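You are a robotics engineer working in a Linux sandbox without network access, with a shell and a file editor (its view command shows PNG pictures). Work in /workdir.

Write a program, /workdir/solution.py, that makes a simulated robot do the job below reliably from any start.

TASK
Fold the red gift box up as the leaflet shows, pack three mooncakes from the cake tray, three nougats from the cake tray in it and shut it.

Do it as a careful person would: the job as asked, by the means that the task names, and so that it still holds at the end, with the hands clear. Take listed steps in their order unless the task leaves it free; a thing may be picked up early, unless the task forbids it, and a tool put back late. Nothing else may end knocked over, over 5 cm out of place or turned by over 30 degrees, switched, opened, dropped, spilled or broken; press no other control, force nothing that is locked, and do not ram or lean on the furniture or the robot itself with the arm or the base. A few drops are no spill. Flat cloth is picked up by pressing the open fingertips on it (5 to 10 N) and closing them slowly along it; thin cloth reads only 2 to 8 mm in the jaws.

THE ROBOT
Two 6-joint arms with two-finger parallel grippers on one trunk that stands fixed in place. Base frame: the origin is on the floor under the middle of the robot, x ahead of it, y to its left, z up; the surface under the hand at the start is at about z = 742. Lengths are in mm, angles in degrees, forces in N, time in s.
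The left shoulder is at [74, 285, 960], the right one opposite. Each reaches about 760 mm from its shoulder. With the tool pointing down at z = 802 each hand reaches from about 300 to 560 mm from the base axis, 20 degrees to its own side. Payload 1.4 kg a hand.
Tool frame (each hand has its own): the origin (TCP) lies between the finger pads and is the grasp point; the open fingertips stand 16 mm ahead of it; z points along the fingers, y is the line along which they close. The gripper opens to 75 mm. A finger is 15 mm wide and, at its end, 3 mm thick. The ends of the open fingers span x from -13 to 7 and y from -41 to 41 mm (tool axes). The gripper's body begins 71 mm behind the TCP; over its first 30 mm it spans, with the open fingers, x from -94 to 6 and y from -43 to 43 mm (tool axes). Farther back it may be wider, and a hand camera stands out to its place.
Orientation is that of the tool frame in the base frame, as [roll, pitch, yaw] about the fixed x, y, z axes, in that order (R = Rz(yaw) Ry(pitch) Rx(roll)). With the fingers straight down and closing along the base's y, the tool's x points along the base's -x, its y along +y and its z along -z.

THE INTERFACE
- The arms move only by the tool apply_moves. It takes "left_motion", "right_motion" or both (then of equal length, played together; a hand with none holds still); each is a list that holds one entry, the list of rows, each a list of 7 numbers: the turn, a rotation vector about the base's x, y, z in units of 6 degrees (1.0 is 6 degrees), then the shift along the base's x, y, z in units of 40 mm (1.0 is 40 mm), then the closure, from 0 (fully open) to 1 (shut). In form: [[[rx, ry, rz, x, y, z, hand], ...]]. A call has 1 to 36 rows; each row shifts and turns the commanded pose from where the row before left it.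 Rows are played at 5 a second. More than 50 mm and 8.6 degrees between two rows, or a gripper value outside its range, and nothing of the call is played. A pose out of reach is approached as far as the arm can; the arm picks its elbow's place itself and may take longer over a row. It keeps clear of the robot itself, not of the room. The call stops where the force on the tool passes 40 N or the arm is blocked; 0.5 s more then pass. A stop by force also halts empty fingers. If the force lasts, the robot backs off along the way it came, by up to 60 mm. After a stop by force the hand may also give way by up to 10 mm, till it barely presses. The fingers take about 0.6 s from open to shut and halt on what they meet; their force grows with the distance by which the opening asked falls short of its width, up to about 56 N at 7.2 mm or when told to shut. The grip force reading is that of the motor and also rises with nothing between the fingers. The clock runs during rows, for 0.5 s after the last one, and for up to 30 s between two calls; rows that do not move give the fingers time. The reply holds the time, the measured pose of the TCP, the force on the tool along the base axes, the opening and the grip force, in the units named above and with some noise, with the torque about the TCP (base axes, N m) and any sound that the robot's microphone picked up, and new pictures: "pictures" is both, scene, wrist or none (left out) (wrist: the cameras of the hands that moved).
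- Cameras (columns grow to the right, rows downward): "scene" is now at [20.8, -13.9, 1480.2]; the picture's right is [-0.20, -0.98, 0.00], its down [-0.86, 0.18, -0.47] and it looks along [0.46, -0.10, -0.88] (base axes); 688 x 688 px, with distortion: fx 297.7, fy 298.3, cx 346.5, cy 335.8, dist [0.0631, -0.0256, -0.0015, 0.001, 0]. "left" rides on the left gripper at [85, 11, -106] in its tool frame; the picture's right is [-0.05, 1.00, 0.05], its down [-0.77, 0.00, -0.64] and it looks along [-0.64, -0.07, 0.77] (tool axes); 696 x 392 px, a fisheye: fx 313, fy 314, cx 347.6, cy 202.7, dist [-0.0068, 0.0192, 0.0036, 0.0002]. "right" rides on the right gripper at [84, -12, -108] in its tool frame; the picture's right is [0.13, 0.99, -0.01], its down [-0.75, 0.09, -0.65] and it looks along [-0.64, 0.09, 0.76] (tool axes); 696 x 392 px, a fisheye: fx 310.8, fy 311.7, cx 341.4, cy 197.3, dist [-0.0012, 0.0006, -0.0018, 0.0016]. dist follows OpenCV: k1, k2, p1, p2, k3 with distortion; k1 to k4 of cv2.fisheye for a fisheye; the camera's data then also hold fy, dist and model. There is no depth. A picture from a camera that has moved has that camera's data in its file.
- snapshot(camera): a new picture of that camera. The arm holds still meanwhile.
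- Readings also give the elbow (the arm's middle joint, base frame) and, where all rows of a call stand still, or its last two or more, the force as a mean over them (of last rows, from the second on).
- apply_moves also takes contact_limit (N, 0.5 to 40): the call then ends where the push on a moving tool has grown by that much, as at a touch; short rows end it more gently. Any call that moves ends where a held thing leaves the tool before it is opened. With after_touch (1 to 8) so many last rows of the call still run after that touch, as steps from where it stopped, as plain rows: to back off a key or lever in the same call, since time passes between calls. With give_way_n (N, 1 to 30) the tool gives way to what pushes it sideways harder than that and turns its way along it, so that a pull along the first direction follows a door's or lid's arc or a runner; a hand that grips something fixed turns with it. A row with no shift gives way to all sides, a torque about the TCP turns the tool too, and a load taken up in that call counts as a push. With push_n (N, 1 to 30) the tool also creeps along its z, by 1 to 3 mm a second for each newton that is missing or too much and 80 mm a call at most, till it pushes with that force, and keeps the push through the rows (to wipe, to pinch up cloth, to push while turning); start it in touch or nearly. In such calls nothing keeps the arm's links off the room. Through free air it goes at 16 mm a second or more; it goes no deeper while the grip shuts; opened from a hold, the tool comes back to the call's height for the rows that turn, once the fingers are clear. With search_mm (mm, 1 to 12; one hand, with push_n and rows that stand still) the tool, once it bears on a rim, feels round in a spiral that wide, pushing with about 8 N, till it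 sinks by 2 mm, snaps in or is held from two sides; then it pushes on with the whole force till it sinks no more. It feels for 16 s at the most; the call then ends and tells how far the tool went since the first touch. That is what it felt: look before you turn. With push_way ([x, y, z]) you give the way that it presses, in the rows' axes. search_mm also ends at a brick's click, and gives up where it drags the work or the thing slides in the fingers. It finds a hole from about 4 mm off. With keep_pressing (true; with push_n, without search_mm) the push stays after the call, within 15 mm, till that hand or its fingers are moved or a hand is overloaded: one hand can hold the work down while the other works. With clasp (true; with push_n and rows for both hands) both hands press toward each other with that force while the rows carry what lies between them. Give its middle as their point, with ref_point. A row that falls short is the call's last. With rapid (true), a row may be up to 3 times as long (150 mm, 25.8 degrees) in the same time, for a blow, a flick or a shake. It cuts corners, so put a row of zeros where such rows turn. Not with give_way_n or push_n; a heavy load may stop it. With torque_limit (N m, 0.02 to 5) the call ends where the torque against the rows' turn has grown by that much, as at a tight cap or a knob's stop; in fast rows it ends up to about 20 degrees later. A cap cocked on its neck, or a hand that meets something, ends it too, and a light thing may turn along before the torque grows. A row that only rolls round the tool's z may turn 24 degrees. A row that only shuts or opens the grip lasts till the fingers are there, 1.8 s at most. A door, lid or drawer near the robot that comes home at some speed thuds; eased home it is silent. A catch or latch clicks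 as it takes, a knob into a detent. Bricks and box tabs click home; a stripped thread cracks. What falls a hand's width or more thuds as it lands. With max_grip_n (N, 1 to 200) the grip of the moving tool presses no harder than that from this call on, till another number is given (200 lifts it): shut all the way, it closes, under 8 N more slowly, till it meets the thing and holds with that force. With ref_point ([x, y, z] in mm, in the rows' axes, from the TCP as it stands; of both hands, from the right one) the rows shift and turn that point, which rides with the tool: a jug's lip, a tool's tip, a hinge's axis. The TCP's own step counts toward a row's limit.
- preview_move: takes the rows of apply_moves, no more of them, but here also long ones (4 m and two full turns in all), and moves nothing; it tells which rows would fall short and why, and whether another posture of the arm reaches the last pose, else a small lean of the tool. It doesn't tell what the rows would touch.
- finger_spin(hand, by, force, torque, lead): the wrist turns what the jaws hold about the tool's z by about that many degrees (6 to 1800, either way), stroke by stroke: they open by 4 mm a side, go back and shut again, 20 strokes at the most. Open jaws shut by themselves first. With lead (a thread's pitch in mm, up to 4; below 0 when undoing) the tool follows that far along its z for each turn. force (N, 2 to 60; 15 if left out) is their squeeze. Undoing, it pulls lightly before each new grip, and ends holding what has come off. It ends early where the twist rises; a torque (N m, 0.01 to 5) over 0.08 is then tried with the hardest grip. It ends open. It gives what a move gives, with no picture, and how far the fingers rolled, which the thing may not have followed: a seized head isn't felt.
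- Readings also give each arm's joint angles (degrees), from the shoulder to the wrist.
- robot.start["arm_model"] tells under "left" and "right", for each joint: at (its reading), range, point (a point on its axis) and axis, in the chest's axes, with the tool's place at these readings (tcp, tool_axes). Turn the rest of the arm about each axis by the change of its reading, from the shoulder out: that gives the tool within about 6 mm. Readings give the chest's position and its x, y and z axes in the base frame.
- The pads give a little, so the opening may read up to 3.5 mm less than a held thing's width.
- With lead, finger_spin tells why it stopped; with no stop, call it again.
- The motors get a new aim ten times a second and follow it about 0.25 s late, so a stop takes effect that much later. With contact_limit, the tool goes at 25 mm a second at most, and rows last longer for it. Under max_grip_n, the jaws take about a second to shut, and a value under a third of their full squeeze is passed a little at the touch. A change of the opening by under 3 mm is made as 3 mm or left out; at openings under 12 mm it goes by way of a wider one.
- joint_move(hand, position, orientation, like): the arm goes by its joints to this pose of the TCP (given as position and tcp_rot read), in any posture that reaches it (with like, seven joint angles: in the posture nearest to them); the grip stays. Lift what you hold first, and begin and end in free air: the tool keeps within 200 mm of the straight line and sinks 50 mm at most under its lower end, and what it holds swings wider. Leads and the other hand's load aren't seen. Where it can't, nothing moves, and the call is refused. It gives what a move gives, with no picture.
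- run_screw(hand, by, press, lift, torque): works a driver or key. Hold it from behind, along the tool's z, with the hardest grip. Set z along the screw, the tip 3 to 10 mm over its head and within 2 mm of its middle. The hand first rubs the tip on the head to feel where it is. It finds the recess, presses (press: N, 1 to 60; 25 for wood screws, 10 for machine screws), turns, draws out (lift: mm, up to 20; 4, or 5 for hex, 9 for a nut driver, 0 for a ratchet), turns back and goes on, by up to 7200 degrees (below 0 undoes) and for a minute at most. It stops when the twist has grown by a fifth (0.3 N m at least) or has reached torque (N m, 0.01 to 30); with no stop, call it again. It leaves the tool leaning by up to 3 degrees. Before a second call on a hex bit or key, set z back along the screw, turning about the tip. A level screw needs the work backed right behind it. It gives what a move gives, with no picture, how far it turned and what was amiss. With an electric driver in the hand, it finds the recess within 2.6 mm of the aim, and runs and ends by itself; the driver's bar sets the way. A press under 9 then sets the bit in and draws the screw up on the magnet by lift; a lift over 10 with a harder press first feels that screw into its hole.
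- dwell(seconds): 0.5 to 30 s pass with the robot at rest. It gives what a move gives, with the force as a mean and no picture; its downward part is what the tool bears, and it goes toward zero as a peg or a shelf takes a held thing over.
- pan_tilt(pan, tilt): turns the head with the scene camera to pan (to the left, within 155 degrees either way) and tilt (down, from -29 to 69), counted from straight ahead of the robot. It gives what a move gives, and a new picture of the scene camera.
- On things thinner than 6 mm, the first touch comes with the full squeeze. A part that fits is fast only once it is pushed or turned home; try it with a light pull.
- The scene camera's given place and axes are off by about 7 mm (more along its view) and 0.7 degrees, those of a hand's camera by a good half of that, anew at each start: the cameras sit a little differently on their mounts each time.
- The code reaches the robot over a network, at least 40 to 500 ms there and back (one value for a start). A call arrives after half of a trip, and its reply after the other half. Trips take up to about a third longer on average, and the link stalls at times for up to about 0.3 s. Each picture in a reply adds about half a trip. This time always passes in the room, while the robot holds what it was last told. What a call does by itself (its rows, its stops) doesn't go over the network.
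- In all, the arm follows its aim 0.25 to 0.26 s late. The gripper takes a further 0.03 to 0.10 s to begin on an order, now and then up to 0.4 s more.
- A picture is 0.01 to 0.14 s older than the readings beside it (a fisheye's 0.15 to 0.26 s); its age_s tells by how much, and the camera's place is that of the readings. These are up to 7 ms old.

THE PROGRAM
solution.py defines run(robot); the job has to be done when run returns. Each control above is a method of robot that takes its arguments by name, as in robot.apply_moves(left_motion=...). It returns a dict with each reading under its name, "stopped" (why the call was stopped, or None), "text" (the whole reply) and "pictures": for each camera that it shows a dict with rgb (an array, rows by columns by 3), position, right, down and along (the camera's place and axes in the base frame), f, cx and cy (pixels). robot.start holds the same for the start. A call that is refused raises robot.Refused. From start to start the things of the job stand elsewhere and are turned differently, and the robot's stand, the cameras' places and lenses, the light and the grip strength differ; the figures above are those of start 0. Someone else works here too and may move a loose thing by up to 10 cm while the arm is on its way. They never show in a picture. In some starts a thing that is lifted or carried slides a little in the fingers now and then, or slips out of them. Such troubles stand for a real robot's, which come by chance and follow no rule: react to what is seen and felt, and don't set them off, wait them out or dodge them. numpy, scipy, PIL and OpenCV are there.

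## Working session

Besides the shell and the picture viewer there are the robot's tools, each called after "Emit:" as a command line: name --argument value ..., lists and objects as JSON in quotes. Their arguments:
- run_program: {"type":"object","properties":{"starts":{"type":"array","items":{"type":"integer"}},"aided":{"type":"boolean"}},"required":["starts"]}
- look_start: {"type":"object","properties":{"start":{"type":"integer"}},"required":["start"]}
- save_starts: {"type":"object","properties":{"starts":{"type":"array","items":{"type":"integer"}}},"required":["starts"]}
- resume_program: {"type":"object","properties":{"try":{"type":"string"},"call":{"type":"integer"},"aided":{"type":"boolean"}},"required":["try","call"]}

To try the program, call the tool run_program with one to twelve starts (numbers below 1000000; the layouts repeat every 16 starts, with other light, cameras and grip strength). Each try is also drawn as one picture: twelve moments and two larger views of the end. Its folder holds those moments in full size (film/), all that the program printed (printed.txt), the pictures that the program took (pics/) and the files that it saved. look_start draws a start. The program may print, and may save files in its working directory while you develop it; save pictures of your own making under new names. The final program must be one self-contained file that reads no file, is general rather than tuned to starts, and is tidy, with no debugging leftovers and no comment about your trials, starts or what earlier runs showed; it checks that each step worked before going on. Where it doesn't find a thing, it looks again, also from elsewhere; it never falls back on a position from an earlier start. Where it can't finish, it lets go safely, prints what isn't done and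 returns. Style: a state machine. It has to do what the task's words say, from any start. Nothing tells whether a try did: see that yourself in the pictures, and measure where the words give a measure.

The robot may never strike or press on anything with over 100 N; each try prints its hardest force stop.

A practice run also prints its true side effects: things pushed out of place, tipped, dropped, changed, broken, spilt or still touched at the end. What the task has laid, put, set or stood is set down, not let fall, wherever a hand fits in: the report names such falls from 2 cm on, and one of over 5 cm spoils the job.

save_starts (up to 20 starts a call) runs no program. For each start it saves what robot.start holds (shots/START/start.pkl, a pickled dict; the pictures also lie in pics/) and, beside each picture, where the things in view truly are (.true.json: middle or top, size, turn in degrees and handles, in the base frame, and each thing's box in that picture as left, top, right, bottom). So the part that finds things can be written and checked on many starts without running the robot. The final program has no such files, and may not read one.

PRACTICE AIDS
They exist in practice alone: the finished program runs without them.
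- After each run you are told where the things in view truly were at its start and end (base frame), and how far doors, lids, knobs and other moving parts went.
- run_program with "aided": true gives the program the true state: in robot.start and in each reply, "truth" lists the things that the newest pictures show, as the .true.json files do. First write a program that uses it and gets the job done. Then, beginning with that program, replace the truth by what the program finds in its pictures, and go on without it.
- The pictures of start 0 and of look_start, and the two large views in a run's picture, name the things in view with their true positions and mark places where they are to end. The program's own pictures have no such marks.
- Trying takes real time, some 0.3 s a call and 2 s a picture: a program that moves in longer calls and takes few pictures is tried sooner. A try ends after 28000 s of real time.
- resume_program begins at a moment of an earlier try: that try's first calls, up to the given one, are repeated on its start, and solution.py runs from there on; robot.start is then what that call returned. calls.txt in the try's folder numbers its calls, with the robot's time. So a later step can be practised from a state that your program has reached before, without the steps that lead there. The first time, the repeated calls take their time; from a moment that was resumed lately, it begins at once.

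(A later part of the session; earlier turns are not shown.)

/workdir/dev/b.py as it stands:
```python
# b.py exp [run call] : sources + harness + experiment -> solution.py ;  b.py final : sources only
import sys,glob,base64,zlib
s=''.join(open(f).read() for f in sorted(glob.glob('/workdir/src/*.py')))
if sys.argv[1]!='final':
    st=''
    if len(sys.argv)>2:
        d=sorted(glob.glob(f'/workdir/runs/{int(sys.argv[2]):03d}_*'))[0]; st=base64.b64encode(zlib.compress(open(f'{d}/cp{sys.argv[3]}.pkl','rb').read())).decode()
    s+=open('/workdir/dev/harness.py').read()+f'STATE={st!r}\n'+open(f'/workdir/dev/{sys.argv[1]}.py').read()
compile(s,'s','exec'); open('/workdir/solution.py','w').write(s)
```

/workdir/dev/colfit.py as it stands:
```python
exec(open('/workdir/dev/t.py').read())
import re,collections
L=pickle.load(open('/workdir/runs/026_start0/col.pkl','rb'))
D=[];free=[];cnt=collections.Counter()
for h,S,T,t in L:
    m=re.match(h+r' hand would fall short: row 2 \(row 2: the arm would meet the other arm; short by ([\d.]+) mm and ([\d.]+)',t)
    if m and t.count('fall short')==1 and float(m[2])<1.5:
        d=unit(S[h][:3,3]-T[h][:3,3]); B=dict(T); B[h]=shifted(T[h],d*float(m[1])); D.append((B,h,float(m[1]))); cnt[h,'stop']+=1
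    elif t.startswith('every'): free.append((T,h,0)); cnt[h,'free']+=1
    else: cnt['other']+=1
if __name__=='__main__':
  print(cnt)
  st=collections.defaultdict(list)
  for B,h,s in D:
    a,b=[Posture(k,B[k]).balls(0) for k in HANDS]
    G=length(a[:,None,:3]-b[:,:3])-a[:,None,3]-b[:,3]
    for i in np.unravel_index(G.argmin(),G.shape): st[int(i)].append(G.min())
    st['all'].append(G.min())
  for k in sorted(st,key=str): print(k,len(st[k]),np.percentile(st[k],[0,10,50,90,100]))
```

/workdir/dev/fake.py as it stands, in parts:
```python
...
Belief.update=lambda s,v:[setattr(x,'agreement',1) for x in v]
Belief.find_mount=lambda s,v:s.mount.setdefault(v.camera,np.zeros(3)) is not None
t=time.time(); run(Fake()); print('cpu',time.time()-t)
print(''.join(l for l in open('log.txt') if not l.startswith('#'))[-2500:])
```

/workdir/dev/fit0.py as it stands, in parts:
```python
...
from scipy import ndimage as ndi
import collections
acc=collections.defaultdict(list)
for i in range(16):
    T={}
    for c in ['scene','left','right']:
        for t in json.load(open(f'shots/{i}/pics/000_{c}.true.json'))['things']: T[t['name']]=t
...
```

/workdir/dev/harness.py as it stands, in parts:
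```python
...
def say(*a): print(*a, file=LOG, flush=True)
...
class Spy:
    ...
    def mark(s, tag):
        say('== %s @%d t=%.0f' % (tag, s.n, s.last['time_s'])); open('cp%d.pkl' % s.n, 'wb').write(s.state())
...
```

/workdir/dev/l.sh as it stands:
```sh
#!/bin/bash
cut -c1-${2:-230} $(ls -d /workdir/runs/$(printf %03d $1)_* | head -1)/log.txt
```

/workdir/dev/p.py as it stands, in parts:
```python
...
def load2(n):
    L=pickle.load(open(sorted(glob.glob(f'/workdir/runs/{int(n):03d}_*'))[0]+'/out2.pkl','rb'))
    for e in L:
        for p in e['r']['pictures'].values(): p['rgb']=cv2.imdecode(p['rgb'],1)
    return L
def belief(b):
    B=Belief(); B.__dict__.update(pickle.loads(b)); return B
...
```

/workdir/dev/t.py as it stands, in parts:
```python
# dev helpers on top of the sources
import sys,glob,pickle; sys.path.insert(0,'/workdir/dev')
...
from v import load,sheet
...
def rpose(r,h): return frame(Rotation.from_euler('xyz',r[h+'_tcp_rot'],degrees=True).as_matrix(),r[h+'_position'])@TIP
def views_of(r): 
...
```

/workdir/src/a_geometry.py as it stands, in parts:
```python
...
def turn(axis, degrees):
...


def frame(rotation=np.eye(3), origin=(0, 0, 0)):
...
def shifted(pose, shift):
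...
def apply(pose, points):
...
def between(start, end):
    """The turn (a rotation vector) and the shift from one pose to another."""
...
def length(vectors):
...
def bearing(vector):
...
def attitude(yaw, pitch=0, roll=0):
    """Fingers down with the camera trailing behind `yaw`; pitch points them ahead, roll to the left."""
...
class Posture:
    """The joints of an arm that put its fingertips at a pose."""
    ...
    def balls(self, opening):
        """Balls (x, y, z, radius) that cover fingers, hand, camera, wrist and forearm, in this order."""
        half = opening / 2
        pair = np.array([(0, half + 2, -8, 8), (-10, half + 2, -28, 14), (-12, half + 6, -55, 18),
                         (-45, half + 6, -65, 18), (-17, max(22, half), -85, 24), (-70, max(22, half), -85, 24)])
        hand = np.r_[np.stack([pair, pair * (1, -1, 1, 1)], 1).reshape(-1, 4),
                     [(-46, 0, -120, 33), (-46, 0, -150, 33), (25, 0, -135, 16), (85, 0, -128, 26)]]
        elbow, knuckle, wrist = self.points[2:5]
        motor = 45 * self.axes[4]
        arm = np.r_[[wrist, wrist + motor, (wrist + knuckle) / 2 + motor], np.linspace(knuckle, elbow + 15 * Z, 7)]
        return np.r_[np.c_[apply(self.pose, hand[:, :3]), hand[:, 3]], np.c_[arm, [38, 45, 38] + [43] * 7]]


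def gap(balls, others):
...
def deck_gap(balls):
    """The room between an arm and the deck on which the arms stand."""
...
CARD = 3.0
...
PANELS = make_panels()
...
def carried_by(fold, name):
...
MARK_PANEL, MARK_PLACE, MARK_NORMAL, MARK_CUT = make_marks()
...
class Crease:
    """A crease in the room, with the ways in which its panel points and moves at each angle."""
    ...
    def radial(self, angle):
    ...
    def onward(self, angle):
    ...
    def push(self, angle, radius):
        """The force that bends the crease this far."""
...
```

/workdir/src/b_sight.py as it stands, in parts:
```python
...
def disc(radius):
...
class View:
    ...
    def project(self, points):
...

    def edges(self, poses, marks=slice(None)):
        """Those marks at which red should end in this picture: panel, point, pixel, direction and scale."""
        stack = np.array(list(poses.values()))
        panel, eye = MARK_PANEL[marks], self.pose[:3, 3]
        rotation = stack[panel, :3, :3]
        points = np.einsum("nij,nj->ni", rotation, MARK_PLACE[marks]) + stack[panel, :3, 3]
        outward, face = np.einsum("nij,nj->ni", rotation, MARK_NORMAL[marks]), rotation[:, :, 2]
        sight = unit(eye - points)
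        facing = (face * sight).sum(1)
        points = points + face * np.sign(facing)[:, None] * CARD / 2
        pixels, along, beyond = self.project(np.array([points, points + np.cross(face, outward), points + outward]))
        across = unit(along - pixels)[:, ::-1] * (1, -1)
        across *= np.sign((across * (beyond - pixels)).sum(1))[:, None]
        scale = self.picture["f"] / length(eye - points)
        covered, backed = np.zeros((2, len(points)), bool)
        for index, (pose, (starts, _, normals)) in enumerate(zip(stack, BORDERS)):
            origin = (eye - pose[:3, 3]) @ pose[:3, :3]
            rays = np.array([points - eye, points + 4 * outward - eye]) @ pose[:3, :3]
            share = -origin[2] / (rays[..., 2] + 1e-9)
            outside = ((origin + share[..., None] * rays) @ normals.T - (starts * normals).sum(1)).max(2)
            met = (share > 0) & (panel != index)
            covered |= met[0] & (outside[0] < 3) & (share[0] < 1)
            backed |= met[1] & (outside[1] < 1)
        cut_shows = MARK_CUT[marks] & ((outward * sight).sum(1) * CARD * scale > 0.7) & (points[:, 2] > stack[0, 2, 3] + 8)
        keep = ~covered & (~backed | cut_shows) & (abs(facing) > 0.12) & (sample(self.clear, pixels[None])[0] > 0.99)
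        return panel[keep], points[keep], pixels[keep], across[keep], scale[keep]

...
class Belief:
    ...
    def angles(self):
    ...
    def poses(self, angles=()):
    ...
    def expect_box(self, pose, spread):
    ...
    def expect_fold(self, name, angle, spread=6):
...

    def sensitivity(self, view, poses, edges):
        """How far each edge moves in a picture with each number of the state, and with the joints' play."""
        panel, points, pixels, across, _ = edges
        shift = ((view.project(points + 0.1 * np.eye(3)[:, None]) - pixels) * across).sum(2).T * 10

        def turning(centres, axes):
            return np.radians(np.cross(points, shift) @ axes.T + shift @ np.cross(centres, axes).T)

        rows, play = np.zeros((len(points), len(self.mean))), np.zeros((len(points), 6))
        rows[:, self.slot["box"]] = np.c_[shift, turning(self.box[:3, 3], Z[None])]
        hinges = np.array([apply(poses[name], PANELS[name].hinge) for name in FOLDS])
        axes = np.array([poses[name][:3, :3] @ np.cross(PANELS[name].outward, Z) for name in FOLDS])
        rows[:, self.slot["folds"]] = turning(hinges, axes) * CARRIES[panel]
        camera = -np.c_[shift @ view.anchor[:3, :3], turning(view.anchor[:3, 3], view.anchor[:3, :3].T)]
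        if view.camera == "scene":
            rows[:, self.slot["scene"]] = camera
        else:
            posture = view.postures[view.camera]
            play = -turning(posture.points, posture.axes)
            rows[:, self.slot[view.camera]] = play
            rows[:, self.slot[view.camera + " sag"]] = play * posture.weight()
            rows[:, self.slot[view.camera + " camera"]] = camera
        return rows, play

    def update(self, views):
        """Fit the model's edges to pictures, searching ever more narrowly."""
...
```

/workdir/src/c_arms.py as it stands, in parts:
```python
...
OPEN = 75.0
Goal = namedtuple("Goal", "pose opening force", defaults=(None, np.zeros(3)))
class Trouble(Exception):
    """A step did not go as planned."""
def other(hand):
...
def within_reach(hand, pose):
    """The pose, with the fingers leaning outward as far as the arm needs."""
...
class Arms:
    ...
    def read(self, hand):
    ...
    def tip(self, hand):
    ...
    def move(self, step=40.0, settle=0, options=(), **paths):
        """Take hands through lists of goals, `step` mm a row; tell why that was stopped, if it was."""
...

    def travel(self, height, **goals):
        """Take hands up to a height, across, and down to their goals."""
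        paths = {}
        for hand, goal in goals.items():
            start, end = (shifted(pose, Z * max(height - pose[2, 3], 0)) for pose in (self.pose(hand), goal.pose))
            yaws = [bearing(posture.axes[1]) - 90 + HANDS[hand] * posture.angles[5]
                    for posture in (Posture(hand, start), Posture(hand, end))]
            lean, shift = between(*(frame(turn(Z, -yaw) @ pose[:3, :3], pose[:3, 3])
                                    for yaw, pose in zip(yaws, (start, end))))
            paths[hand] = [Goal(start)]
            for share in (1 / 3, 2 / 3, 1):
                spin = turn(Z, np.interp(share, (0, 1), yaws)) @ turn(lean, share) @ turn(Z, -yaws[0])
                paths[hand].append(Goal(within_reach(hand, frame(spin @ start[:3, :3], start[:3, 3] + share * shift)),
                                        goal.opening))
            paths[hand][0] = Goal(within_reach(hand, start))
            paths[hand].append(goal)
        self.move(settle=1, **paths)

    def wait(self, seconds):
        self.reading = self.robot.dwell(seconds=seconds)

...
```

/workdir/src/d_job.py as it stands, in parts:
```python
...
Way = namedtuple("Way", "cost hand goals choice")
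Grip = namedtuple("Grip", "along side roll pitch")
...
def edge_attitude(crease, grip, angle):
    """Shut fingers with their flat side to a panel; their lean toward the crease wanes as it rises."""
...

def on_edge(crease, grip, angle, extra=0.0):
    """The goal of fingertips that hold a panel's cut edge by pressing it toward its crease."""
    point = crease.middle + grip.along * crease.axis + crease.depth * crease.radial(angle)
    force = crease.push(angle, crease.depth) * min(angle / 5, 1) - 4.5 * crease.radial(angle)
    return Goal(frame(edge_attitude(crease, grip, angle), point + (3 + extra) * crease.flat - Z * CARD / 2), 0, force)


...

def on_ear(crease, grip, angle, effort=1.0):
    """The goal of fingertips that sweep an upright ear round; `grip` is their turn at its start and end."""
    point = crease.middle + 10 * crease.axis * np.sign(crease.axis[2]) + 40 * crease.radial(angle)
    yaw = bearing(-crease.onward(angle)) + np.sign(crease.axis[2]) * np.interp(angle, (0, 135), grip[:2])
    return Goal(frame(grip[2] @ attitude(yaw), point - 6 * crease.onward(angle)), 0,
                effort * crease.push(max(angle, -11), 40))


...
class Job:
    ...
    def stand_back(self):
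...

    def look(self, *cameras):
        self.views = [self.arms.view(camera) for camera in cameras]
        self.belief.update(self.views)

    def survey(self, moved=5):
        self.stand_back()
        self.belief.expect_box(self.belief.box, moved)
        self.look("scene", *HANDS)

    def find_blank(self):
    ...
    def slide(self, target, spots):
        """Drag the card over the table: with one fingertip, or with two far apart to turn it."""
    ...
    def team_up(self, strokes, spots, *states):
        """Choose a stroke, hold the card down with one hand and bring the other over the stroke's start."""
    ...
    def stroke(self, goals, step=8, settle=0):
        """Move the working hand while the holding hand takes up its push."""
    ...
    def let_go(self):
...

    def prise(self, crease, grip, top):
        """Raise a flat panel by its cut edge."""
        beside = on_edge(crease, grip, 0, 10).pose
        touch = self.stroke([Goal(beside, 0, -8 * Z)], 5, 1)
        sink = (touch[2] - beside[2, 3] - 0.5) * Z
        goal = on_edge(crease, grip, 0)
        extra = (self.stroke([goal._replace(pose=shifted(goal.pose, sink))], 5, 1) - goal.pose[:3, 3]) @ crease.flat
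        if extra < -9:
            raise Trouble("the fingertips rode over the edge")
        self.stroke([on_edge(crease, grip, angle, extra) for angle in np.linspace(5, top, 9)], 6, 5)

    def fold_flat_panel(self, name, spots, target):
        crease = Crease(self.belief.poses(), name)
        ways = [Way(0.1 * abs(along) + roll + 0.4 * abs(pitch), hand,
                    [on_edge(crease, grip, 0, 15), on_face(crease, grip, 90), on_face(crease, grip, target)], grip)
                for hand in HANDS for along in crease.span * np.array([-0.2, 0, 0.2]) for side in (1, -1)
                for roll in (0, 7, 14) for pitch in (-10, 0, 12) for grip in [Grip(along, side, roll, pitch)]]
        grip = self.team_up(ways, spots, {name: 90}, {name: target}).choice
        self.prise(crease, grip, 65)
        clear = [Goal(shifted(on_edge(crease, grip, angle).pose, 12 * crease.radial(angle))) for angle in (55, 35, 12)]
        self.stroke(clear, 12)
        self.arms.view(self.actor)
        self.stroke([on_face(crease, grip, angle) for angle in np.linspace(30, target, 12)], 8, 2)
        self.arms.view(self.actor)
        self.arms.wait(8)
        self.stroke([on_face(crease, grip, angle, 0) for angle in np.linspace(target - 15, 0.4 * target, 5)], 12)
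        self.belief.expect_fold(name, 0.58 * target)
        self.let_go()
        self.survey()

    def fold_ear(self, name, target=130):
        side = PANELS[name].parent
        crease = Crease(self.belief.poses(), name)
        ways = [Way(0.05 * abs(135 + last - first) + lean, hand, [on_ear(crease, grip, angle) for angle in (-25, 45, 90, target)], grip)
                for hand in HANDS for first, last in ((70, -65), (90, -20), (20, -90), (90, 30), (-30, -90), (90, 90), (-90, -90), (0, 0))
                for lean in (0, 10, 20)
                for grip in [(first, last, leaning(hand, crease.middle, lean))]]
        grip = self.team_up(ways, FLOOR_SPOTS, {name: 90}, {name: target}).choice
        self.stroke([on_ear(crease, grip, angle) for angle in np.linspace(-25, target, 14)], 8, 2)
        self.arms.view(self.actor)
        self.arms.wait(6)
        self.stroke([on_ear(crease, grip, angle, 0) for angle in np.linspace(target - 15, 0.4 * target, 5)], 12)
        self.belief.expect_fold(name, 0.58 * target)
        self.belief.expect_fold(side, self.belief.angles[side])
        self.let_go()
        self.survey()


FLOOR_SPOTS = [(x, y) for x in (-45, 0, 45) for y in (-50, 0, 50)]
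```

```bash
cd /workdir && python - <<'E'
import re
p='src/a_geometry.py'; s=open(p).read()
s=s.replace('''        motor = 45 * self.axes[4]
        arm = np.r_[[wrist, wrist + motor, (wrist + knuckle) / 2 + motor], np.linspace(knuckle, elbow + 15 * Z, 7)]
        return np.r_[np.c_[apply(self.pose, hand[:, :3]), hand[:, 3]], np.c_[arm, [38, 45, 38] + [43] * 7]]
''','''        arm = np.r_[[wrist - 66 * self.axes[4], wrist, (wrist + knuckle) / 2], np.linspace(knuckle, elbow + 40 * Z, 7)]
        return np.r_[np.c_[apply(self.pose, hand[:, :3]), hand[:, 3]], np.c_[arm, [39, 40, 46, 48, 42, 40, 42, 52, 62, 62]]]
''')
open(p,'w').write(s)

p='src/c_arms.py'; s=open(p).read()
a=s.index('    def travel('); b=s.index('    def wait(')
s=s[:a]+'''    def route(self, hand, goal, height):
        """Goals that take a hand up to a height, across, and down."""
        start, end = (within_reach(hand, shifted(pose, Z * max(height - pose[2, 3], 0)))
                      for pose in (self.pose(hand), goal.pose))
        yaws = [bearing(posture.axes[1]) - 90 + HANDS[hand] * posture.angles[5]
                for posture in (Posture(hand, start), Posture(hand, end))]
        lean, shift = between(*(frame(turn(Z, -yaw) @ pose[:3, :3], pose[:3, 3]) for yaw, pose in zip(yaws, (start, end))))
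        goals = []
        for share in np.linspace(0, 1, 7):
            spin = turn(Z, np.interp(share, (0, 1), yaws)) @ turn(lean, share) @ turn(Z, -yaws[0])
            pose = within_reach(hand, frame(spin @ start[:3, :3], start[:3, 3] + share * shift))
            if 0 < share < 1:
                pose = shifted(pose, X * max(20 - deck_gap(Posture(hand, pose).balls(OPEN)), 0))
            goals.append(Goal(pose, np.interp(share, (0, 1), (self.opening[hand], goal.opening))))
        return goals + [goal]

    def travel(self, height, **goals):
        """Take hands over a height to their goals; one waits where it would come near the other."""
        routes = {hand: [Goal(self.pose(hand), self.opening[hand])] for hand in HANDS}
        for hand, goal in goals.items():
            routes[hand] += self.route(hand, goal, height)
        left, right = ([Posture(hand, goal.pose).balls(goal.opening) for goal in routes[hand]] for hand in HANDS)
        timings = {(0, 0): (25, [])}
        for i, j in list(np.ndindex(len(left), len(right)))[1:]:
            room, steps = max((timings[key] for key in ((i - 1, j - 1), (i - 1, j), (i, j - 1)) if key in timings),
                              key=lambda timing: timing[0] - 0.5 * len(timing[1]))
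            timings[i, j] = min(room, gap(left[i], right[j])), steps + [dict(left=i, right=j)]
        self.move(48, 1, **{hand: [routes[hand][step[hand]] for step in timings[i, j][1]] for hand in goals})

'''+s[b:]
open(p,'w').write(s)

p='src/b_sight.py'; s=open(p).read()
s=s.replace('''    def edges(self, poses, marks=slice(None)):''','''    def cover(self, poses, names):
        """The pixels that these panels cover."""
        mask = np.zeros(self.redness.shape, np.uint8)
        for name in names:
            outline = self.project(apply(poses[name], MARK_PLACE[MARK_PANEL == list(PANELS).index(name)]))
            cv2.fillPoly(mask, [outline.round().astype(np.int32)], 1)
        return mask

    def edges(self, poses, marks=slice(None)):''')
s=s.replace('''    def sensitivity(self''','''    def find_fold(self, views, name, angles):
        """Set a crease to that of the angles at which the box's outline fits the pictures best."""
        moving = [other for other in PANELS if carried_by(name, other)]
        trials = [self.poses({name: angle}) for angle in angles]
        scores = -1.5 * abs(angles - self.angles[name])
        for view in map(self.place, views):
            free = 1 - cv2.dilate(view.cover(trials[0], set(PANELS) - set(moving)), disc(2))
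            votes = np.clip((view.redness - 0.14) * 15, -1, 1) * view.clear * free
            pixel = length(apply(trials[0][name], PANELS[name].hinge) - view.pose[:3, 3]) / view.picture["f"]
            scores += [(votes * view.cover(poses, moving)).sum() * pixel ** 2 for poses in trials]
        self.scores = scores
        self.expect_fold(name, angles[scores.argmax()])

    def sensitivity(self''')
open(p,'w').write(s)

p='src/d_job.py'; s=open(p).read()
a=s.index('def on_edge('); b=s.index('def on_ear(')
s=s[:a]+'''def on_panel(crease, grip, angle, start=0.0, effort=1.0):
    """The goal of fingertips that raise a panel from `start` by its cut edge and then push it over from behind."""
    drop = np.interp(angle, (50, 85), (np.clip(crease.depth * np.sin(np.radians(start)), 0, 11), 11))
    edge = crease.middle + grip.along * crease.axis + crease.depth * crease.radial(angle)
    point = edge - drop * crease.radial(max(angle, 90)) + 3 * crease.flat - CARD / 2 * crease.onward(angle)
    force = crease.push(angle, crease.depth - 8) - np.interp(angle, (20, 60), (7.5, 0)) * crease.radial(angle)
    return Goal(frame(edge_attitude(crease, grip, angle), point), 0, effort * force)


def beside_panel(crease, grip, start):
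    goal = on_panel(crease, grip, start, start, 0)
    return goal._replace(pose=shifted(goal.pose, 10 * crease.flat))


'''+s[b:]
a=s.index('    def prise('); b=s.index('    def fold_ear(')
s=s[:a]+'''    def prise(self, crease, grip, start, top):
        """Raise a panel by its cut edge; the fingertips stay on the table until they bear on that edge."""
        beside, edge = beside_panel(crease, grip, start), on_panel(crease, grip, start, start)
        self.stroke([beside._replace(force=-6 * Z)] + [edge._replace(force=edge.force - load * Z) for load in (7, 5, 3, 1)]
                    + [on_panel(crease, grip, angle, start) for angle in np.linspace(start + 3, top, 7)], 6)
        if length(np.cross(self.arms.tip(self.actor) - crease.middle, crease.axis)) < crease.depth - 20:
            raise Trouble("the fingertips slipped off the card's edge")

    def fold_flat_panel(self, name, spots, target):
        crease, start = Crease(self.belief.poses(), name), max(self.belief.angles[name], 0)
        ways = [Way(0.1 * abs(along) + roll + 0.4 * abs(pitch), hand,
                    [beside_panel(crease, grip, start), on_panel(crease, grip, 90), on_panel(crease, grip, target)], grip)
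                for hand in HANDS for along in crease.span * np.array([-0.2, 0, 0.2]) for side in (1, -1)
                for roll in (0, 7, 14) for pitch in (-10, 0, 12) for grip in [Grip(along, side, roll, pitch)]]
        grip = self.team_up(ways, spots, {name: 90}, {name: target}).choice
        if start < 25:
            self.prise(crease, grip, start, 30)
        self.stroke([on_panel(crease, grip, angle, start) for angle in np.linspace(max(start, 35), target, 14)], 8, 2)
        self.arms.view(self.actor)
        self.arms.wait(8)
        self.stroke([on_panel(crease, grip, angle, 90, 0) for angle in np.linspace(target - 15, 0.4 * target, 5)], 12)
        self.belief.expect_fold(name, 0.58 * target)
        self.let_go()
        self.survey(name)

'''+s[b:]
s=s.replace('''    def look(self, *cameras):
        self.views = [self.arms.view(camera) for camera in cameras]
        self.belief.update(self.views)

    def survey(self, moved=5):
        self.stand_back()
        self.belief.expect_box(self.belief.box, moved)
        self.look("scene", *HANDS)
''','''    def survey(self, *folds):
        """Look where the box is and how far these creases are bent."""
        self.stand_back()
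        self.views = [self.arms.view(camera) for camera in ("scene", *HANDS)]
        self.belief.expect_box(self.belief.box, 5)
        for name in folds:
            self.belief.find_fold(self.views, name, np.arange(0, 130, 4.0))
            say("   scan", name, self.belief.angles[name])
        self.belief.update(self.views)
''')
s=s.replace('''        self.belief.expect_fold(side, self.belief.angles[side])
        self.let_go()
        self.survey()''','''        self.let_go()
        self.survey(side, name)''')
open(p,'w').write(s)
E
cat > dev/e3.py <<'E'
def main(j):
    for n in ('left side','right side'):
        j.fold_flat_panel(n,FLOOR_SPOTS,132); SPY.mark(n)
    for n in ('left front ear','right front ear','left back ear','right back ear'):
        j.fold_ear(n); SPY.mark(n)
E
cat >> dev/fake.py <<'E'
E
sed -i 's/^Belief.find_mount=/Belief.find_fold=lambda *a:0\nBelief.find_mount=/' dev/fake.py
python dev/b.py e3 22 27 && python dev/fake.py
```

```text
cpu 1.1460094451904297
   plan left [0, -1, 0, 12] 5 hold ((45, -50), 0, 24, 60) 5
   scan left side 76.55999999999999
== left side @39 t=0
   plan left [0, -1, 0, 0] 2 hold ((-45, 0), -90, 24, 0) 7
Traceback (most recent call last):
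  File "/workdir/solution.py", line 929, in run
    try: main(j)
         ~~~~^^^
  File "/workdir/solution.py", line 939, in main
    j.fold_flat_panel(n,FLOOR_SPOTS,132); SPY.mark(n)
    ~~~~~~~~~~~~~~~~~^^^^^^^^^^^^^^^^^^^
  File "/workdir/solution.py", line 847, in fold_flat_panel
    self.prise(crease, grip, start, 30)
    ~~~~~~~~~~^^^^^^^^^^^^^^^^^^^^^^^^^
  File "/workdir/solution.py", line 837, in prise
    raise Trouble("the fingertips slipped off the card's edge")
Trouble: the fingertips slipped off the card's edge

== end @42 t=0
```

```bash
cd /workdir && sed -i 's/^Belief.find_fold=/JOINT_STIFFNESS=JOINT_STIFFNESS*50\nBelief.find_fold=/' dev/fake.py && python dev/fake.py
```

```text
cpu 1.3190276622772217
   plan left [0, -1, 0, 12] 5 hold ((45, -50), 0, 24, 60) 5
   scan left side 76.55999999999999
== left side @39 t=0
   plan left [0, -1, 0, 0] 2 hold ((-45, 0), -90, 24, 0) 7
   scan right side 76.55999999999999
== right side @51 t=0
Traceback (most recent call last):
  File "/workdir/solution.py", line 929, in run
    try: main(j)
         ~~~~^^^
  File "/workdir/solution.py", line 941, in main
    j.fold_ear(n); SPY.mark(n)
    ~~~~~~~~~~^^^
  File "/workdir/solution.py", line 863, in fold_ear
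    grip = self.team_up(ways, FLOOR_SPOTS, {name: 90}, {name: target}).choice
           ~~~~~~~~~~~~^^^^^^^^^^^^^^^^^^^^^^^^^^^^^^^^^^^^^^^^^^^^^^^
  File "/workdir/solution.py", line 812, in team_up
    stroke, self.hold = pair_up(strokes, self.belief.box, spots, obstacles)
                        ~~~~~~~^^^^^^^^^^^^^^^^^^^^^^^^^^^^^^^^^^^^^^^^^^^^
  File "/workdir/solution.py", line 695, in pair_up
    raise Trouble("the hands have no room to work together")
Trouble: the hands have no room to work together

== end @51 t=0
```

Emit:
resume_program --try "022_start0" --call 27 --aided true

```text
start 0: the program ran to its end; ended at 109 s after 15 calls; force stops 0; side effects: gift is still touched; picture: runs/027_start0/film.png
truly, at the start (base frame, mm): red gift box middle [425.0, 126.0, 744.0], turned -20.0 degrees; mooncake middle [471.0, -344.0, 756.0], turned 10.0 degrees; red gift box inside top [425.0, 128.0, 745.0], turned -20.0 degrees; mooncake middle [358.0, -272.0, 756.0], turned 133.0 degrees; mooncake middle [450.0, -170.0, 756.0], turned 145.0 degrees; nougat middle [388.0, -363.0, 756.0], turned 123.0 degrees; nougat middle [361.0, -186.0, 756.0], turned -17.0 degrees; nougat middle [459.0, -262.0, 756.0], turned 31.0 degrees; red gift box left front ear middle [265.0, 66.0, 744.0], turned to -0.0 degrees (shut 90.0, open 0.0); cake tray middle [414.0, -260.0, 749.0], turned -167.0 degrees; red gift box wall top middle [375.0, -8.0, 744.0], turned to -0.0 degrees (shut 90.0, open 0.0); red gift box inner wall middle [364.0, -35.0, 744.0], turned to -0.0 degrees (shut 90.0, open 0.0); red gift box front wall middle [385.0, 20.0, 744.0], turned to -0.0 degrees (shut 90.0, open 0.0); red gift box left side middle [305.0, 171.0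, 744.0], turned to 0.0 degrees (shut 90.0, open 0.0); red gift box right front ear middle [505.0, -24.0, 744.0], turned to 0.0 degrees (shut 90.0, open 0.0); red gift box left back ear middle [344.0, 276.0, 744.0], turned to 0.0 degrees (shut 90.0, open 0.0)
truly, at the end (base frame, mm): red gift box middle [391.0, 133.0, 744.0], turned -7.0 degrees; mooncake middle [471.0, -344.0, 756.0], turned 10.0 degrees; red gift box inside top [392.0, 135.0, 745.0], turned -7.0 degrees; mooncake middle [358.0, -272.0, 756.0], turned 133.0 degrees; mooncake middle [450.0, -170.0, 756.0], turned 145.0 degrees; nougat middle [388.0, -363.0, 756.0], turned 123.0 degrees; nougat middle [361.0, -186.0, 756.0], turned -17.0 degrees; nougat middle [459.0, -262.0, 756.0], turned 31.0 degrees; red gift box right side middle [519.0, 117.0, 744.0], turned to 0.0 degrees (shut 90.0, open 0.0); red gift box left side middle [264.0, 148.0, 744.0], turned to 0.7 degrees (shut 90.0, open 0.0); red gift box right back ear middle [532.0, 229.0, 744.0], turned to 0.0 degrees (shut 90.0, open 0.0); red gift box front wall middle [378.0, 20.0, 744.0], turned to 0.0 degrees (shut 90.0, open 0.0); red gift box right front ear middle [505.0, 6.0, 744.0], turned to 0.0 degrees (shut 90.0, open 0.0); red gift box back wall middle [405.0, 245.0, 744.0], turned to 0.0 degrees (shut 90.0, open 0.0); red gift box left front ear middle [251.0, 36.0, 744.0], turned to 0.0 degrees (shut 90.0, open 0.0); red gift box wall top middle [374.0, -9.0, 744.0], turned to -0.0 degrees (shut 90.0, open 0.0)
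truly, parts that move: red gift box left front ear turns from 90 (shut) to 0 (open) degrees: -0 at the start, -0 to -0 on the way, 0 at the end; red gift box wall top turns from 90 (shut) to 0 (open) degrees: -0 at the start, -0 to -0 on the way, -0 at the end; red gift box inner wall turns from 90 (shut) to 0 (open) degrees: -0 at the start, -0 to -0 on the way, -0 at the end; red gift box front wall turns from 90 (shut) to 0 (open) degrees: -0 at the start, -0 to -0 on the way, 0 at the end; red gift box left side turns from 90 (shut) to 0 (open) degrees: 0 at the start, 0 to 0.7 on the way, 0.7 at the end; red gift box right front ear turns from 90 (shut) to 0 (open) degrees: 0 at the start, 0 to 0 on the way, 0 at the end; red gift box left back ear turns from 90 (shut) to 0 (open) degrees: 0 at the start, 0 to 0 on the way, 0 at the end; red gift box left lid wing turns from 90 (shut) to 0 (open) degrees: 0 at the start, 0 to 0 on the way, 0 at the end
```

```bash
cd /workdir && dev/l.sh 27
```

```text
   plan left [0, -1, 0, 12] 5 hold ((45, -50), 0, 24, 60) 5
#28 l[-169.1 0.8 14.3] F(-1 -0 1) w0 r[44.1 -47.9 19.1] F(3 3 -1) w0
#29 r[44.6 -54.0 -3.6] F(2 3 19) w0
#30 l[-118.9 -10.3 29.4] F(0 -1 -2) w0 r[35.9 -55.8 -3.1] F(-0 -0 16) w0 rgb=(392, 134, 744, -7, 0) ls=1
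#31 l[-59.7 -4.1 33.3] F(-3 1 1) w0 r[37.6 -56.2 -2.8] F(-2 -0 16) w0
#34 l[-138.3 -1.3 30.4] F(2 -1 -2) w0 r[41.2 -56.6 -2.8] F(-2 -0 17) w0
#35 r[39.3 -55.7 12.3] F(-6 -5 1) w0
#36 l[-159.9 283.9 169.0] F(-2 -1 -0) w75 r[-86.5 -336.7 167.7] F(1 2 -0) w75
   scan left side 0.0
   fit s1.00 l0.97 r0.97 [390.4 124.7 742.6  -7.6] 
== left side @39 t=93
   plan left [0, -1, 0, 0] 2 hold ((-45, 0), -90, 24, 0) 7
#40 l[166.5 -0.4 15.5] F(-1 0 0) w0 r[-47.1 -0.5 18.9] F(-0 0 1) w0
#41 r[-50.4 -11.0 -5.7] F(-1 -0 22) w0 rgb=(391, 133, 744, -7, 0)
#42 l[115.2 2.7 21.3] F(-5 1 0) w0 r[-45.6 -10.5 -4.1] F(-7 -0 22) w0
Traceback (most recent call last):
  File "solution.py", line 929, in run
    try: main(j)
         ~~~~^^^
  File "solution.py", line 939, in main
    j.fold_flat_panel(n,FLOOR_SPOTS,132); SPY.mark(n)
    ~~~~~~~~~~~~~~~~~^^^^^^^^^^^^^^^^^^^
  File "solution.py", line 847, in fold_flat_panel
    self.prise(crease, grip, start, 30)
    ~~~~~~~~~~^^^^^^^^^^^^^^^^^^^^^^^^^
  File "solution.py", line 837, in prise
    raise Trouble("the fingertips slipped off the card's edge")
<run_path>.Trouble: the fingertips slipped off the card's edge

== end @42 t=109
```

```bash
cd /workdir && cat > dev/e4.py <<'E'
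def main(j):
    A=j.arms
    c=Crease(j.belief.poses(),'left side')
    g0=Grip(0,-1,0,12)
    j.team_up([Way(0,'left',[beside_panel(c,g0,0),on_panel(c,g0,120)],g0)],FLOOR_SPOTS)
    def E(w,roll,a,F,N=0,dz=0,ex=0):
        R=turn(c.axis,roll)@attitude(bearing(-c.axis),0); y=R[:,1]*np.sign(R[:,1]@c.flat)
        p=c.middle+c.depth*c.radial(a)+ex*c.flat+(dz-1.5)*Z+(-w/2 if w else 3)*y
        return Goal(frame(R,p),w,c.push(a,53)*min(a/5,1)-F*c.radial(a)-N*Z)
    for w,roll,F,N,ex in ((36,-10,7,3,8),(36,-10,4.5,3,8),(36,-10,7,7,8),(36,-10,7,0,8),(0,-10,7,3,8),(0,-10,7,7,8),(0,0,7,3,8),(60,-6,7,3,8),(36,-10,3,3,8)):
        say('TRY',w,roll,F,N,ex)
        j.stroke([E(w,roll,0,0,0,15,ex),E(w,roll,0,0,0,4,ex)],20)
        j.stroke([E(w,roll,0,0,N,0,ex),E(w,roll,0,F,N)],5,1)
        A.view('left')
        j.stroke([E(w,roll,0,F,N/2),E(w,roll,0,F,0)]+[E(w,roll,a,F) for a in (3,9,16)],6)
        j.stroke([E(w,roll,16,0,0,0,12),E(w,roll,16,0,0,10,12),E(0,0,0,0,0,25,-8),E(0,0,0,0,8,0,-8),E(0,0,0,0,8,0,-8),E(0,0,0,0,8,0,-8),E(0,0,0,0,8,0,-8),E(0,0,0,0,0,15,-8)],20)
E
python dev/b.py e4 22 27 && python dev/fake.py | tail -5
```

```text
TRY 0 0 7 3 8
TRY 60 -6 7 3 8
TRY 36 -10 3 3 8
== end @74 t=0
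```

Emit:
resume_program --try "022_start0" --call 27 --aided true

```text
start 0: the program ran to its end; ended at 116 s after 29 calls; force stops 0; side effects: gift is still touched; picture: runs/028_start0/film.png
truly, at the start (base frame, mm): red gift box middle [425.0, 126.0, 744.0], turned -20.0 degrees; mooncake middle [471.0, -344.0, 756.0], turned 10.0 degrees; red gift box inside top [425.0, 128.0, 745.0], turned -20.0 degrees; mooncake middle [358.0, -272.0, 756.0], turned 133.0 degrees; mooncake middle [450.0, -170.0, 756.0], turned 145.0 degrees; nougat middle [388.0, -363.0, 756.0], turned 123.0 degrees; nougat middle [361.0, -186.0, 756.0], turned -17.0 degrees; nougat middle [459.0, -262.0, 756.0], turned 31.0 degrees; red gift box left front ear middle [265.0, 66.0, 744.0], turned to -0.0 degrees (shut 90.0, open 0.0); cake tray middle [414.0, -260.0, 749.0], turned -167.0 degrees; red gift box wall top middle [375.0, -8.0, 744.0], turned to -0.0 degrees (shut 90.0, open 0.0); red gift box inner wall middle [364.0, -35.0, 744.0], turned to -0.0 degrees (shut 90.0, open 0.0); red gift box front wall middle [385.0, 20.0, 744.0], turned to -0.0 degrees (shut 90.0, open 0.0); red gift box left side middle [305.0, 171.0, 744.0], turned to 0.0 degrees (shut 90.0, open 0.0); red gift box right front ear middle [505.0, -24.0, 744.0], turned to 0.0 degrees (shut 90.0, open 0.0); red gift box left back ear middle [344.0, 276.0, 744.0], turned to 0.0 degrees (shut 90.0, open 0.0)
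truly, at the end (base frame, mm): red gift box middle [394.0, 135.0, 744.0], turned -7.0 degrees; mooncake middle [471.0, -344.0, 756.0], turned 10.0 degrees; red gift box inside top [394.0, 137.0, 745.0], turned -7.0 degrees; mooncake middle [358.0, -272.0, 756.0], turned 133.0 degrees; mooncake middle [450.0, -170.0, 756.0], turned 145.0 degrees; nougat middle [388.0, -363.0, 756.0], turned 123.0 degrees; nougat middle [361.0, -186.0, 756.0], turned -17.0 degrees; nougat middle [459.0, -262.0, 756.0], turned 31.0 degrees; red gift box left side middle [266.0, 150.0, 744.0], turned to -0.0 degrees (shut 90.0, open 0.0); red gift box front wall middle [381.0, 23.0, 744.0], turned to 0.0 degrees (shut 90.0, open 0.0); red gift box wall top middle [377.0, -7.0, 744.0], turned to -0.0 degrees (shut 90.0, open 0.0); red gift box right front ear middle [508.0, 9.0, 744.0], turned to 0.0 degrees (shut 90.0, open 0.0); red gift box right side middle [521.0, 121.0, 744.0], turned to 0.0 degrees (shut 90.0, open 0.0); red gift box left front ear middle [254.0, 38.0, 744.0], turned to 1.3 degrees (shut 90.0, open 0.0); red gift box inner wall middle [374.0, -36.0, 744.0], turned to -0.0 degrees (shut 90.0, open 0.0); red gift box left back ear middle [280.0, 262.0, 744.0], turned to 1.1 degrees (shut 90.0, open 0.0)
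truly, parts that move: red gift box left front ear turns from 90 (shut) to 0 (open) degrees: -0 at the start, -0 to 1.4 on the way, 1.3 at the end; red gift box wall top turns from 90 (shut) to 0 (open) degrees: -0 at the start, -0 to -0 on the way, -0 at the end; red gift box inner wall turns from 90 (shut) to 0 (open) degrees: -0 at the start, -0 to -0 on the way, -0 at the end; red gift box front wall turns from 90 (shut) to 0 (open) degrees: -0 at the start, -0 to -0 on the way, 0 at the end; red gift box left side turns from 90 (shut) to 0 (open) degrees: 0 at the start, 0 to 11.8 on the way, -0 at the end; red gift box right front ear turns from 90 (shut) to 0 (open) degrees: 0 at the start, 0 to 0 on the way, 0 at the end; red gift box left back ear turns from 90 (shut) to 0 (open) degrees: 0 at the start, 0 to 1.1 on the way, 1.1 at the end; red gift box left lid wing turns from 90 (shut) to 0 (open) degrees: 0 at the start, 0 to 0 on the way, 0 at the end
```

```bash
cd /workdir && dev/l.sh 28 | sed 's/ r\[[^]]*\] F([^)]*) w0//'; python dev/p.py 28 28-80 -z -s 0.4
```

```text
   plan left [0, -1, 0, 12] 0 hold ((45, -50), 0, 24, 60) 5
#28 l[-169.3 0.6 14.4] F(-1 -0 1) w0
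#29
TRY 36 -10 7 3 8
#30 l[-146.4 0.5 6.9] F(-1 -0 2) w36
#31 l[-134.5 -4.3 3.0] F(-8 0 8) w37
#33 l[-132.8 -4.3 14.8] F(-7 -0 -4) w37 ls=12
#34 l[-149.5 -1.1 12.0] F(0 -1 -2) w0 ls=0
TRY 36 -10 4.5 3 8
#35 l[-145.1 -0.7 5.8] F(-0 1 1) w36
#36 l[-143.7 -0.8 2.5] F(-8 0 10) w36
#38 l[-118.1 -7.1 19.1] F(0 -0 -1) w36 ls=1
#39 l[-150.7 0.9 13.0] F(0 -2 -2) w0 ls=0 lfe=1 lbe=1
TRY 36 -10 7 7 8
#40 l[-145.2 -0.4 5.9] F(1 0 2) w36
#41 l[-145.0 -0.4 2.0] F(-12 0 16) w36 rgb=(393, 136, 744, -6, 0)
#43 l[-133.3 -2.0 15.1] F(-8 1 -4) w36 rgb=(394, 136, 744, -7, 0) ls=12
#44 l[-149.7 -0.1 12.4] F(1 -1 -3) w0 ls=0
TRY 36 -10 7 0 8
#45 l[-143.7 -0.2 6.3] F(1 -0 2) w36
#46 l[-134.8 -0.4 3.4] F(-7 -1 6) w36
#48 l[-113.3 -8.9 21.4] F(0 -1 -2) w36 rgb=(394, 135, 744, -7, 0)
#49 l[-149.5 -0.6 14.9] F(-1 3 1) w0
TRY 0 -10 7 3 8
#50 l[-165.1 -2.3 3.2] F(-0 -0 1) w0
#51 l[-154.6 -4.5 -0.0] F(-10 0 8) w0
#53 l[-128.3 -11.9 19.7] F(-0 -1 -1) w0
#54 l[-147.8 -1.2 12.9] F(3 -2 -2) w0
TRY 0 -10 7 7 8
#55 l[-163.6 -1.4 3.4] F(-1 1 2) w0
#56 l[-165.9 -2.9 0.4] F(-1 0 2) w0 !left hand out of reach, approached as far as the arm can: row 2 (row 2: the arm would meet the robot's body; short by 4.0 mm and 1.0 degrees)
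Traceback (most recent call last):
  File "solution.py", line 929, in run
    try: main(j)
         ~~~~^^^
  File "solution.py", line 949, in main
    j.stroke([E(w,roll,0,0,N,0,ex),E(w,roll,0,F,N)],5,1)
    ~~~~~~~~^^^^^^^^^^^^^^^^^^^^^^^^^^^^^^^^^^^^^^^^^^^^
  File "solution.py", line 824, in stroke
    self.arms.move(step, settle, **{self.actor: goals, self.hold.hand: braces})
    ~~~~~~~~~~~~~~^^^^^^^^^^^^^^^^^^^^^^^^^^^^^^^^^^^^^^^^^^^^^^^^^^^^^^^^^^^^^
  File "solution.py", line 600, in move
    raise Trouble(stopped)
<run_path>.Trouble: out of reach

== end @56 t=116
```

```bash
cd /workdir && cat > dev/e4.py <<'E'
def main(j):
    A=j.arms; rng=np.random.default_rng(3)
    j.slide(shifted(j.belief.box,(55,-10,0)),[(0,60)])
    c=Crease(j.belief.poses(),'left side')
    g0=Grip(0,-1,0,12)
    j.team_up([Way(0,'left',[beside_panel(c,g0,0),on_panel(c,g0,20)],g0)],[(0,0),(20,0),(45,0)])
    def E(w,roll,a,F,N=0,dz=0,ex=0):
        R=turn(c.axis,roll)@attitude(bearing(-c.axis),0); y=R[:,1]*np.sign(R[:,1]@c.flat)
        p=c.middle+c.depth*c.radial(a)+ex*c.flat+(dz-.5)*Z+(-w/2 if w else 3)*y
        return Goal(frame(R,p),w,c.push(a,53)*min(a/5,1)-F*c.radial(a)-N*Z)
    import itertools
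    C=list(itertools.product(((36,-10),(36,-22),(0,0),(0,-12),(0,-25)),(4.5,7.5,11),(1.5,30)))*2
    for k in rng.permutation(len(C)):
        (w,roll),F,st=C[k]; ex=8; N=3
        j.stroke([E(w,roll,0,0,0,12,ex),E(w,roll,0,0,0,3,ex),E(w,roll,0,0,N,0,ex),E(w,roll,0,F/2,N),E(w,roll,0,F,N)],20,1)
        t0=apply(np.linalg.inv(j.belief.box),A.tip('left'))-apply(np.linalg.inv(j.belief.box),E(w,roll,0,0).pose[:3,3]); f0=np.array(A.reading['left_contact_force'])
        j.stroke([E(w,roll,0,F,0)]+[E(w,roll,a,F) for a in ((4,12) if st<5 else (12,))],st)
        t1=apply(np.linalg.inv(j.belief.box),A.tip('left'))-apply(np.linalg.inv(j.belief.box),E(w,roll,12,0).pose[:3,3]); f1=np.array(A.reading['left_contact_force'])
        say('TRY',w,roll,F,st,'->',SPY.T['left side']['now'],t0,f0,t1,f1,SPY.T['red gift box']['centre'][0])
        j.stroke([E(w,roll,12,0,0,0,12),E(w,roll,12,0,0,10,12),E(0,0,0,0,0,20,-8),E(0,0,0,0,6,0,-8),E(0,0,0,0,6,0,-8),E(0,0,0,0,6,0,-8),E(0,0,0,0,0,12,-8)],30)
E
python dev/b.py e4 22 27 && python dev/fake.py | tail -5
```

```text
                               ~~~~~^^^^^^^^^^^^^
KeyError: 'left side'

== end @39 t=0
```

Emit:
resume_program --try "022_start0" --call 27 --aided true

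```text
start 0: the program ran to its end; ended at 77 s after 9 calls; force stops 0; side effects: none; picture: runs/029_start0/film.png
truly, at the start (base frame, mm): red gift box middle [425.0, 126.0, 744.0], turned -20.0 degrees; mooncake middle [471.0, -344.0, 756.0], turned 10.0 degrees; red gift box inside top [425.0, 128.0, 745.0], turned -20.0 degrees; mooncake middle [358.0, -272.0, 756.0], turned 133.0 degrees; mooncake middle [450.0, -170.0, 756.0], turned 145.0 degrees; nougat middle [388.0, -363.0, 756.0], turned 123.0 degrees; nougat middle [361.0, -186.0, 756.0], turned -17.0 degrees; nougat middle [459.0, -262.0, 756.0], turned 31.0 degrees; red gift box left front ear middle [265.0, 66.0, 744.0], turned to -0.0 degrees (shut 90.0, open 0.0); cake tray middle [414.0, -260.0, 749.0], turned -167.0 degrees; red gift box wall top middle [375.0, -8.0, 744.0], turned to -0.0 degrees (shut 90.0, open 0.0); red gift box inner wall middle [364.0, -35.0, 744.0], turned to -0.0 degrees (shut 90.0, open 0.0); red gift box front wall middle [385.0, 20.0, 744.0], turned to -0.0 degrees (shut 90.0, open 0.0); red gift box left side middle [305.0, 171.0, 744.0], turned to 0.0 degrees (shut 90.0, open 0.0); red gift box right front ear middle [505.0, -24.0, 744.0], turned to 0.0 degrees (shut 90.0, open 0.0); red gift box left back ear middle [344.0, 276.0, 744.0], turned to 0.0 degrees (shut 90.0, open 0.0)
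truly, at the end (base frame, mm): red gift box middle [437.0, 127.0, 744.0], turned -7.0 degrees; mooncake middle [471.0, -344.0, 756.0], turned 10.0 degrees; red gift box inside top [437.0, 128.0, 745.0], turned -7.0 degrees; mooncake middle [358.0, -272.0, 756.0], turned 133.0 degrees; mooncake middle [450.0, -170.0, 756.0], turned 145.0 degrees; nougat middle [388.0, -363.0, 756.0], turned 123.0 degrees; nougat middle [361.0, -186.0, 756.0], turned -17.0 degrees; nougat middle [459.0, -262.0, 756.0], turned 31.0 degrees; red gift box left side middle [310.0, 141.0, 744.0], turned to 0.0 degrees (shut 90.0, open 0.0); red gift box front wall middle [424.0, 14.0, 744.0], turned to 0.0 degrees (shut 90.0, open 0.0); red gift box left back ear middle [323.0, 253.0, 744.0], turned to 0.0 degrees (shut 90.0, open 0.0); red gift box wall top middle [421.0, -16.0, 744.0], turned to 0.0 degrees (shut 90.0, open 0.0); red gift box right side middle [564.0, 112.0, 744.0], turned to 0.0 degrees (shut 90.0, open 0.0); red gift box inner wall middle [417.0, -45.0, 744.0], turned to 0.0 degrees (shut 90.0, open 0.0); red gift box right front ear middle [551.0, 0.0, 744.0], turned to 0.0 degrees (shut 90.0, open 0.0); red gift box left front ear middle [297.0, 29.0, 744.0], turned to 0.0 degrees (shut 90.0, open 0.0)
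truly, parts that move: red gift box left front ear turns from 90 (shut) to 0 (open) degrees: -0 at the start, -0 to -0 on the way, 0 at the end; red gift box wall top turns from 90 (shut) to 0 (open) degrees: -0 at the start, -0 to -0 on the way, 0 at the end; red gift box inner wall turns from 90 (shut) to 0 (open) degrees: -0 at the start, -0 to -0 on the way, 0 at the end; red gift box front wall turns from 90 (shut) to 0 (open) degrees: -0 at the start, -0 to -0 on the way, 0 at the end; red gift box left side turns from 90 (shut) to 0 (open) degrees: 0 at the start, 0 to 0 on the way, 0 at the end; red gift box right front ear turns from 90 (shut) to 0 (open) degrees: 0 at the start, 0 to 0 on the way, 0 at the end; red gift box left back ear turns from 90 (shut) to 0 (open) degrees: 0 at the start, 0 to 0 on the way, 0 at the end; red gift box left lid wing turns from 90 (shut) to 0 (open) degrees: 0 at the start, 0 to 0 on the way, 0 at the end
```

```bash
cd /workdir && dev/l.sh 29 | grep TRY | sort -k2,2n -k3,3n -k4,4n -k5,5n | sed 's/TRY //; s/  */ /g; s/\[ /[/g'; dev/l.sh 29 | grep -v '^#\|TRY'
```

```text
   slide [('left', ((0, 60), 0, 0, 0))]
   fit s1.00 l0.99 r0.99 [436.1 116.  742.7  -7.3] 
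   plan left [0, -1, 0, 12] 0 hold ((20, 0), -90, 12, 0) 4
c,g0,20)],g0)],[(0,0),(20,0),(45,0)])
    ~~~~~~~~~^^^^^^^^^^^^^^^^^^^^^^^^^^^^^^^^^^^^^^^^^^^^^^^^^^^^^^^^^^^^^^^^^^^^^^^^^^^^^^^^^^^
  File "solution.py", line 815, in team_up
    self.arms.travel(self.headroom, **{way.hand: Goal(shifted(way.goals[0].pose, 15 * Z), way.goals[0].opening)
    ~~~~~~~~~~~~~~~~^^^^^^^^^^^^^^^^^^^^^^^^^^^^^^^^^^^^^^^^^^^^^^^^^^^^^^^^^^^^^^^^^^^^^^^^^^^^^^^^^^^^^^^^^^^
                                       for way in (stroke, self.hold)})
                                       ^^^^^^^^^^^^^^^^^^^^^^^^^^^^^^^^
  File "solution.py", line 634, in travel
    self.move(48, 1, **{hand: [routes[hand][step[hand]] for step in timings[i, j][1]] for hand in goals})
    ~~~~~~~~~^^^^^^^^^^^^^^^^^^^^^^^^^^^^^^^^^^^^^^^^^^^^^^^^^^^^^^^^^^^^^^^^^^^^^^^^^^^^^^^^^^^^^^^^^^^^
  File "solution.py", line 600, in move
    raise Trouble(stopped)
<run_path>.Trouble: out of reach

== end @36 t=77
```

```bash
cd /workdir && dev/l.sh 29 600 | grep '^#36'; cat > tmp/q.py <<'E'
exec(open('/workdir/dev/p.py').read())
L=load2(29); e=L[-1]
P={h:Posture(h,rpose(e['r'],h)) for h in HANDS}
a,b=P['left'].balls(0),P['right'].balls(0)
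D=length(a[:,None,:3]-b[:,:3])-a[:,None,3]-b[:,3]; print(D.min(),np.unravel_index(D.argmin(),D.shape),len(e['args']['left_motion'][0]))
E
python tmp/q.py; python dev/colfit.py | tail -1
```

```text
#36 l[-171.7 37.3 76.4] F(-2 2 0) w8 r[2.4 -35.7 77.9] F(-7 -7 -0) w8 !left hand out of reach, approached as far as the arm can: row 17 (row 17: the arm would meet the other arm; short by 3.0 mm and 0.0 degrees)
-5.8382356515022025 (np.int64(16), np.int64(15)) 22
all 599 [-39.6 -18.8  -6.    2.8  19.2]
```

```bash
cd /workdir && python - <<'E'
p='src/c_arms.py'; s=open(p).read()
s=s.replace('''        """Goals that take a hand up to a height, across, and down."""''','''        """Goals that take a hand up to a height, across, and down; it turns at the end that is on its own side."""''')
s=s.replace('''        for share in np.linspace(0, 1, 7):
            spin = turn(Z, np.interp(share, (0, 1), yaws)) @ turn(lean, share) @ turn(Z, -yaws[0])
''','''        for share in np.linspace(0, 1, 9):
            turned = np.clip(2 * share - (shift[1] * HANDS[hand] > 0), 0, 1)
            spin = turn(Z, np.interp(turned, (0, 1), yaws)) @ turn(lean, turned) @ turn(Z, -yaws[0])
''')
open(p,'w').write(s)
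p='dev/fake.py'; s=open(p).read()
s=s.replace("t=time.time()","""import collections
_i=Spy.__init__
def _j(s,*a): _i(s,*a); s.T=collections.defaultdict(lambda:dict(now=0,centre=[0,0,0]))
Spy.__init__=_j
t=time.time()""",1)
open(p,'w').write(s)
E
python dev/b.py e4 22 27 && python dev/fake.py | tail -3
```

```text
TRY 0 -25 7.5 1.5 -> 0 [ 0.4 -0.2  0.2] [-1.4  1.1  0.3] [ 0.5 -0.2  0.2] [-1.4  1.1  0.3] 0
== end @217 t=0
```

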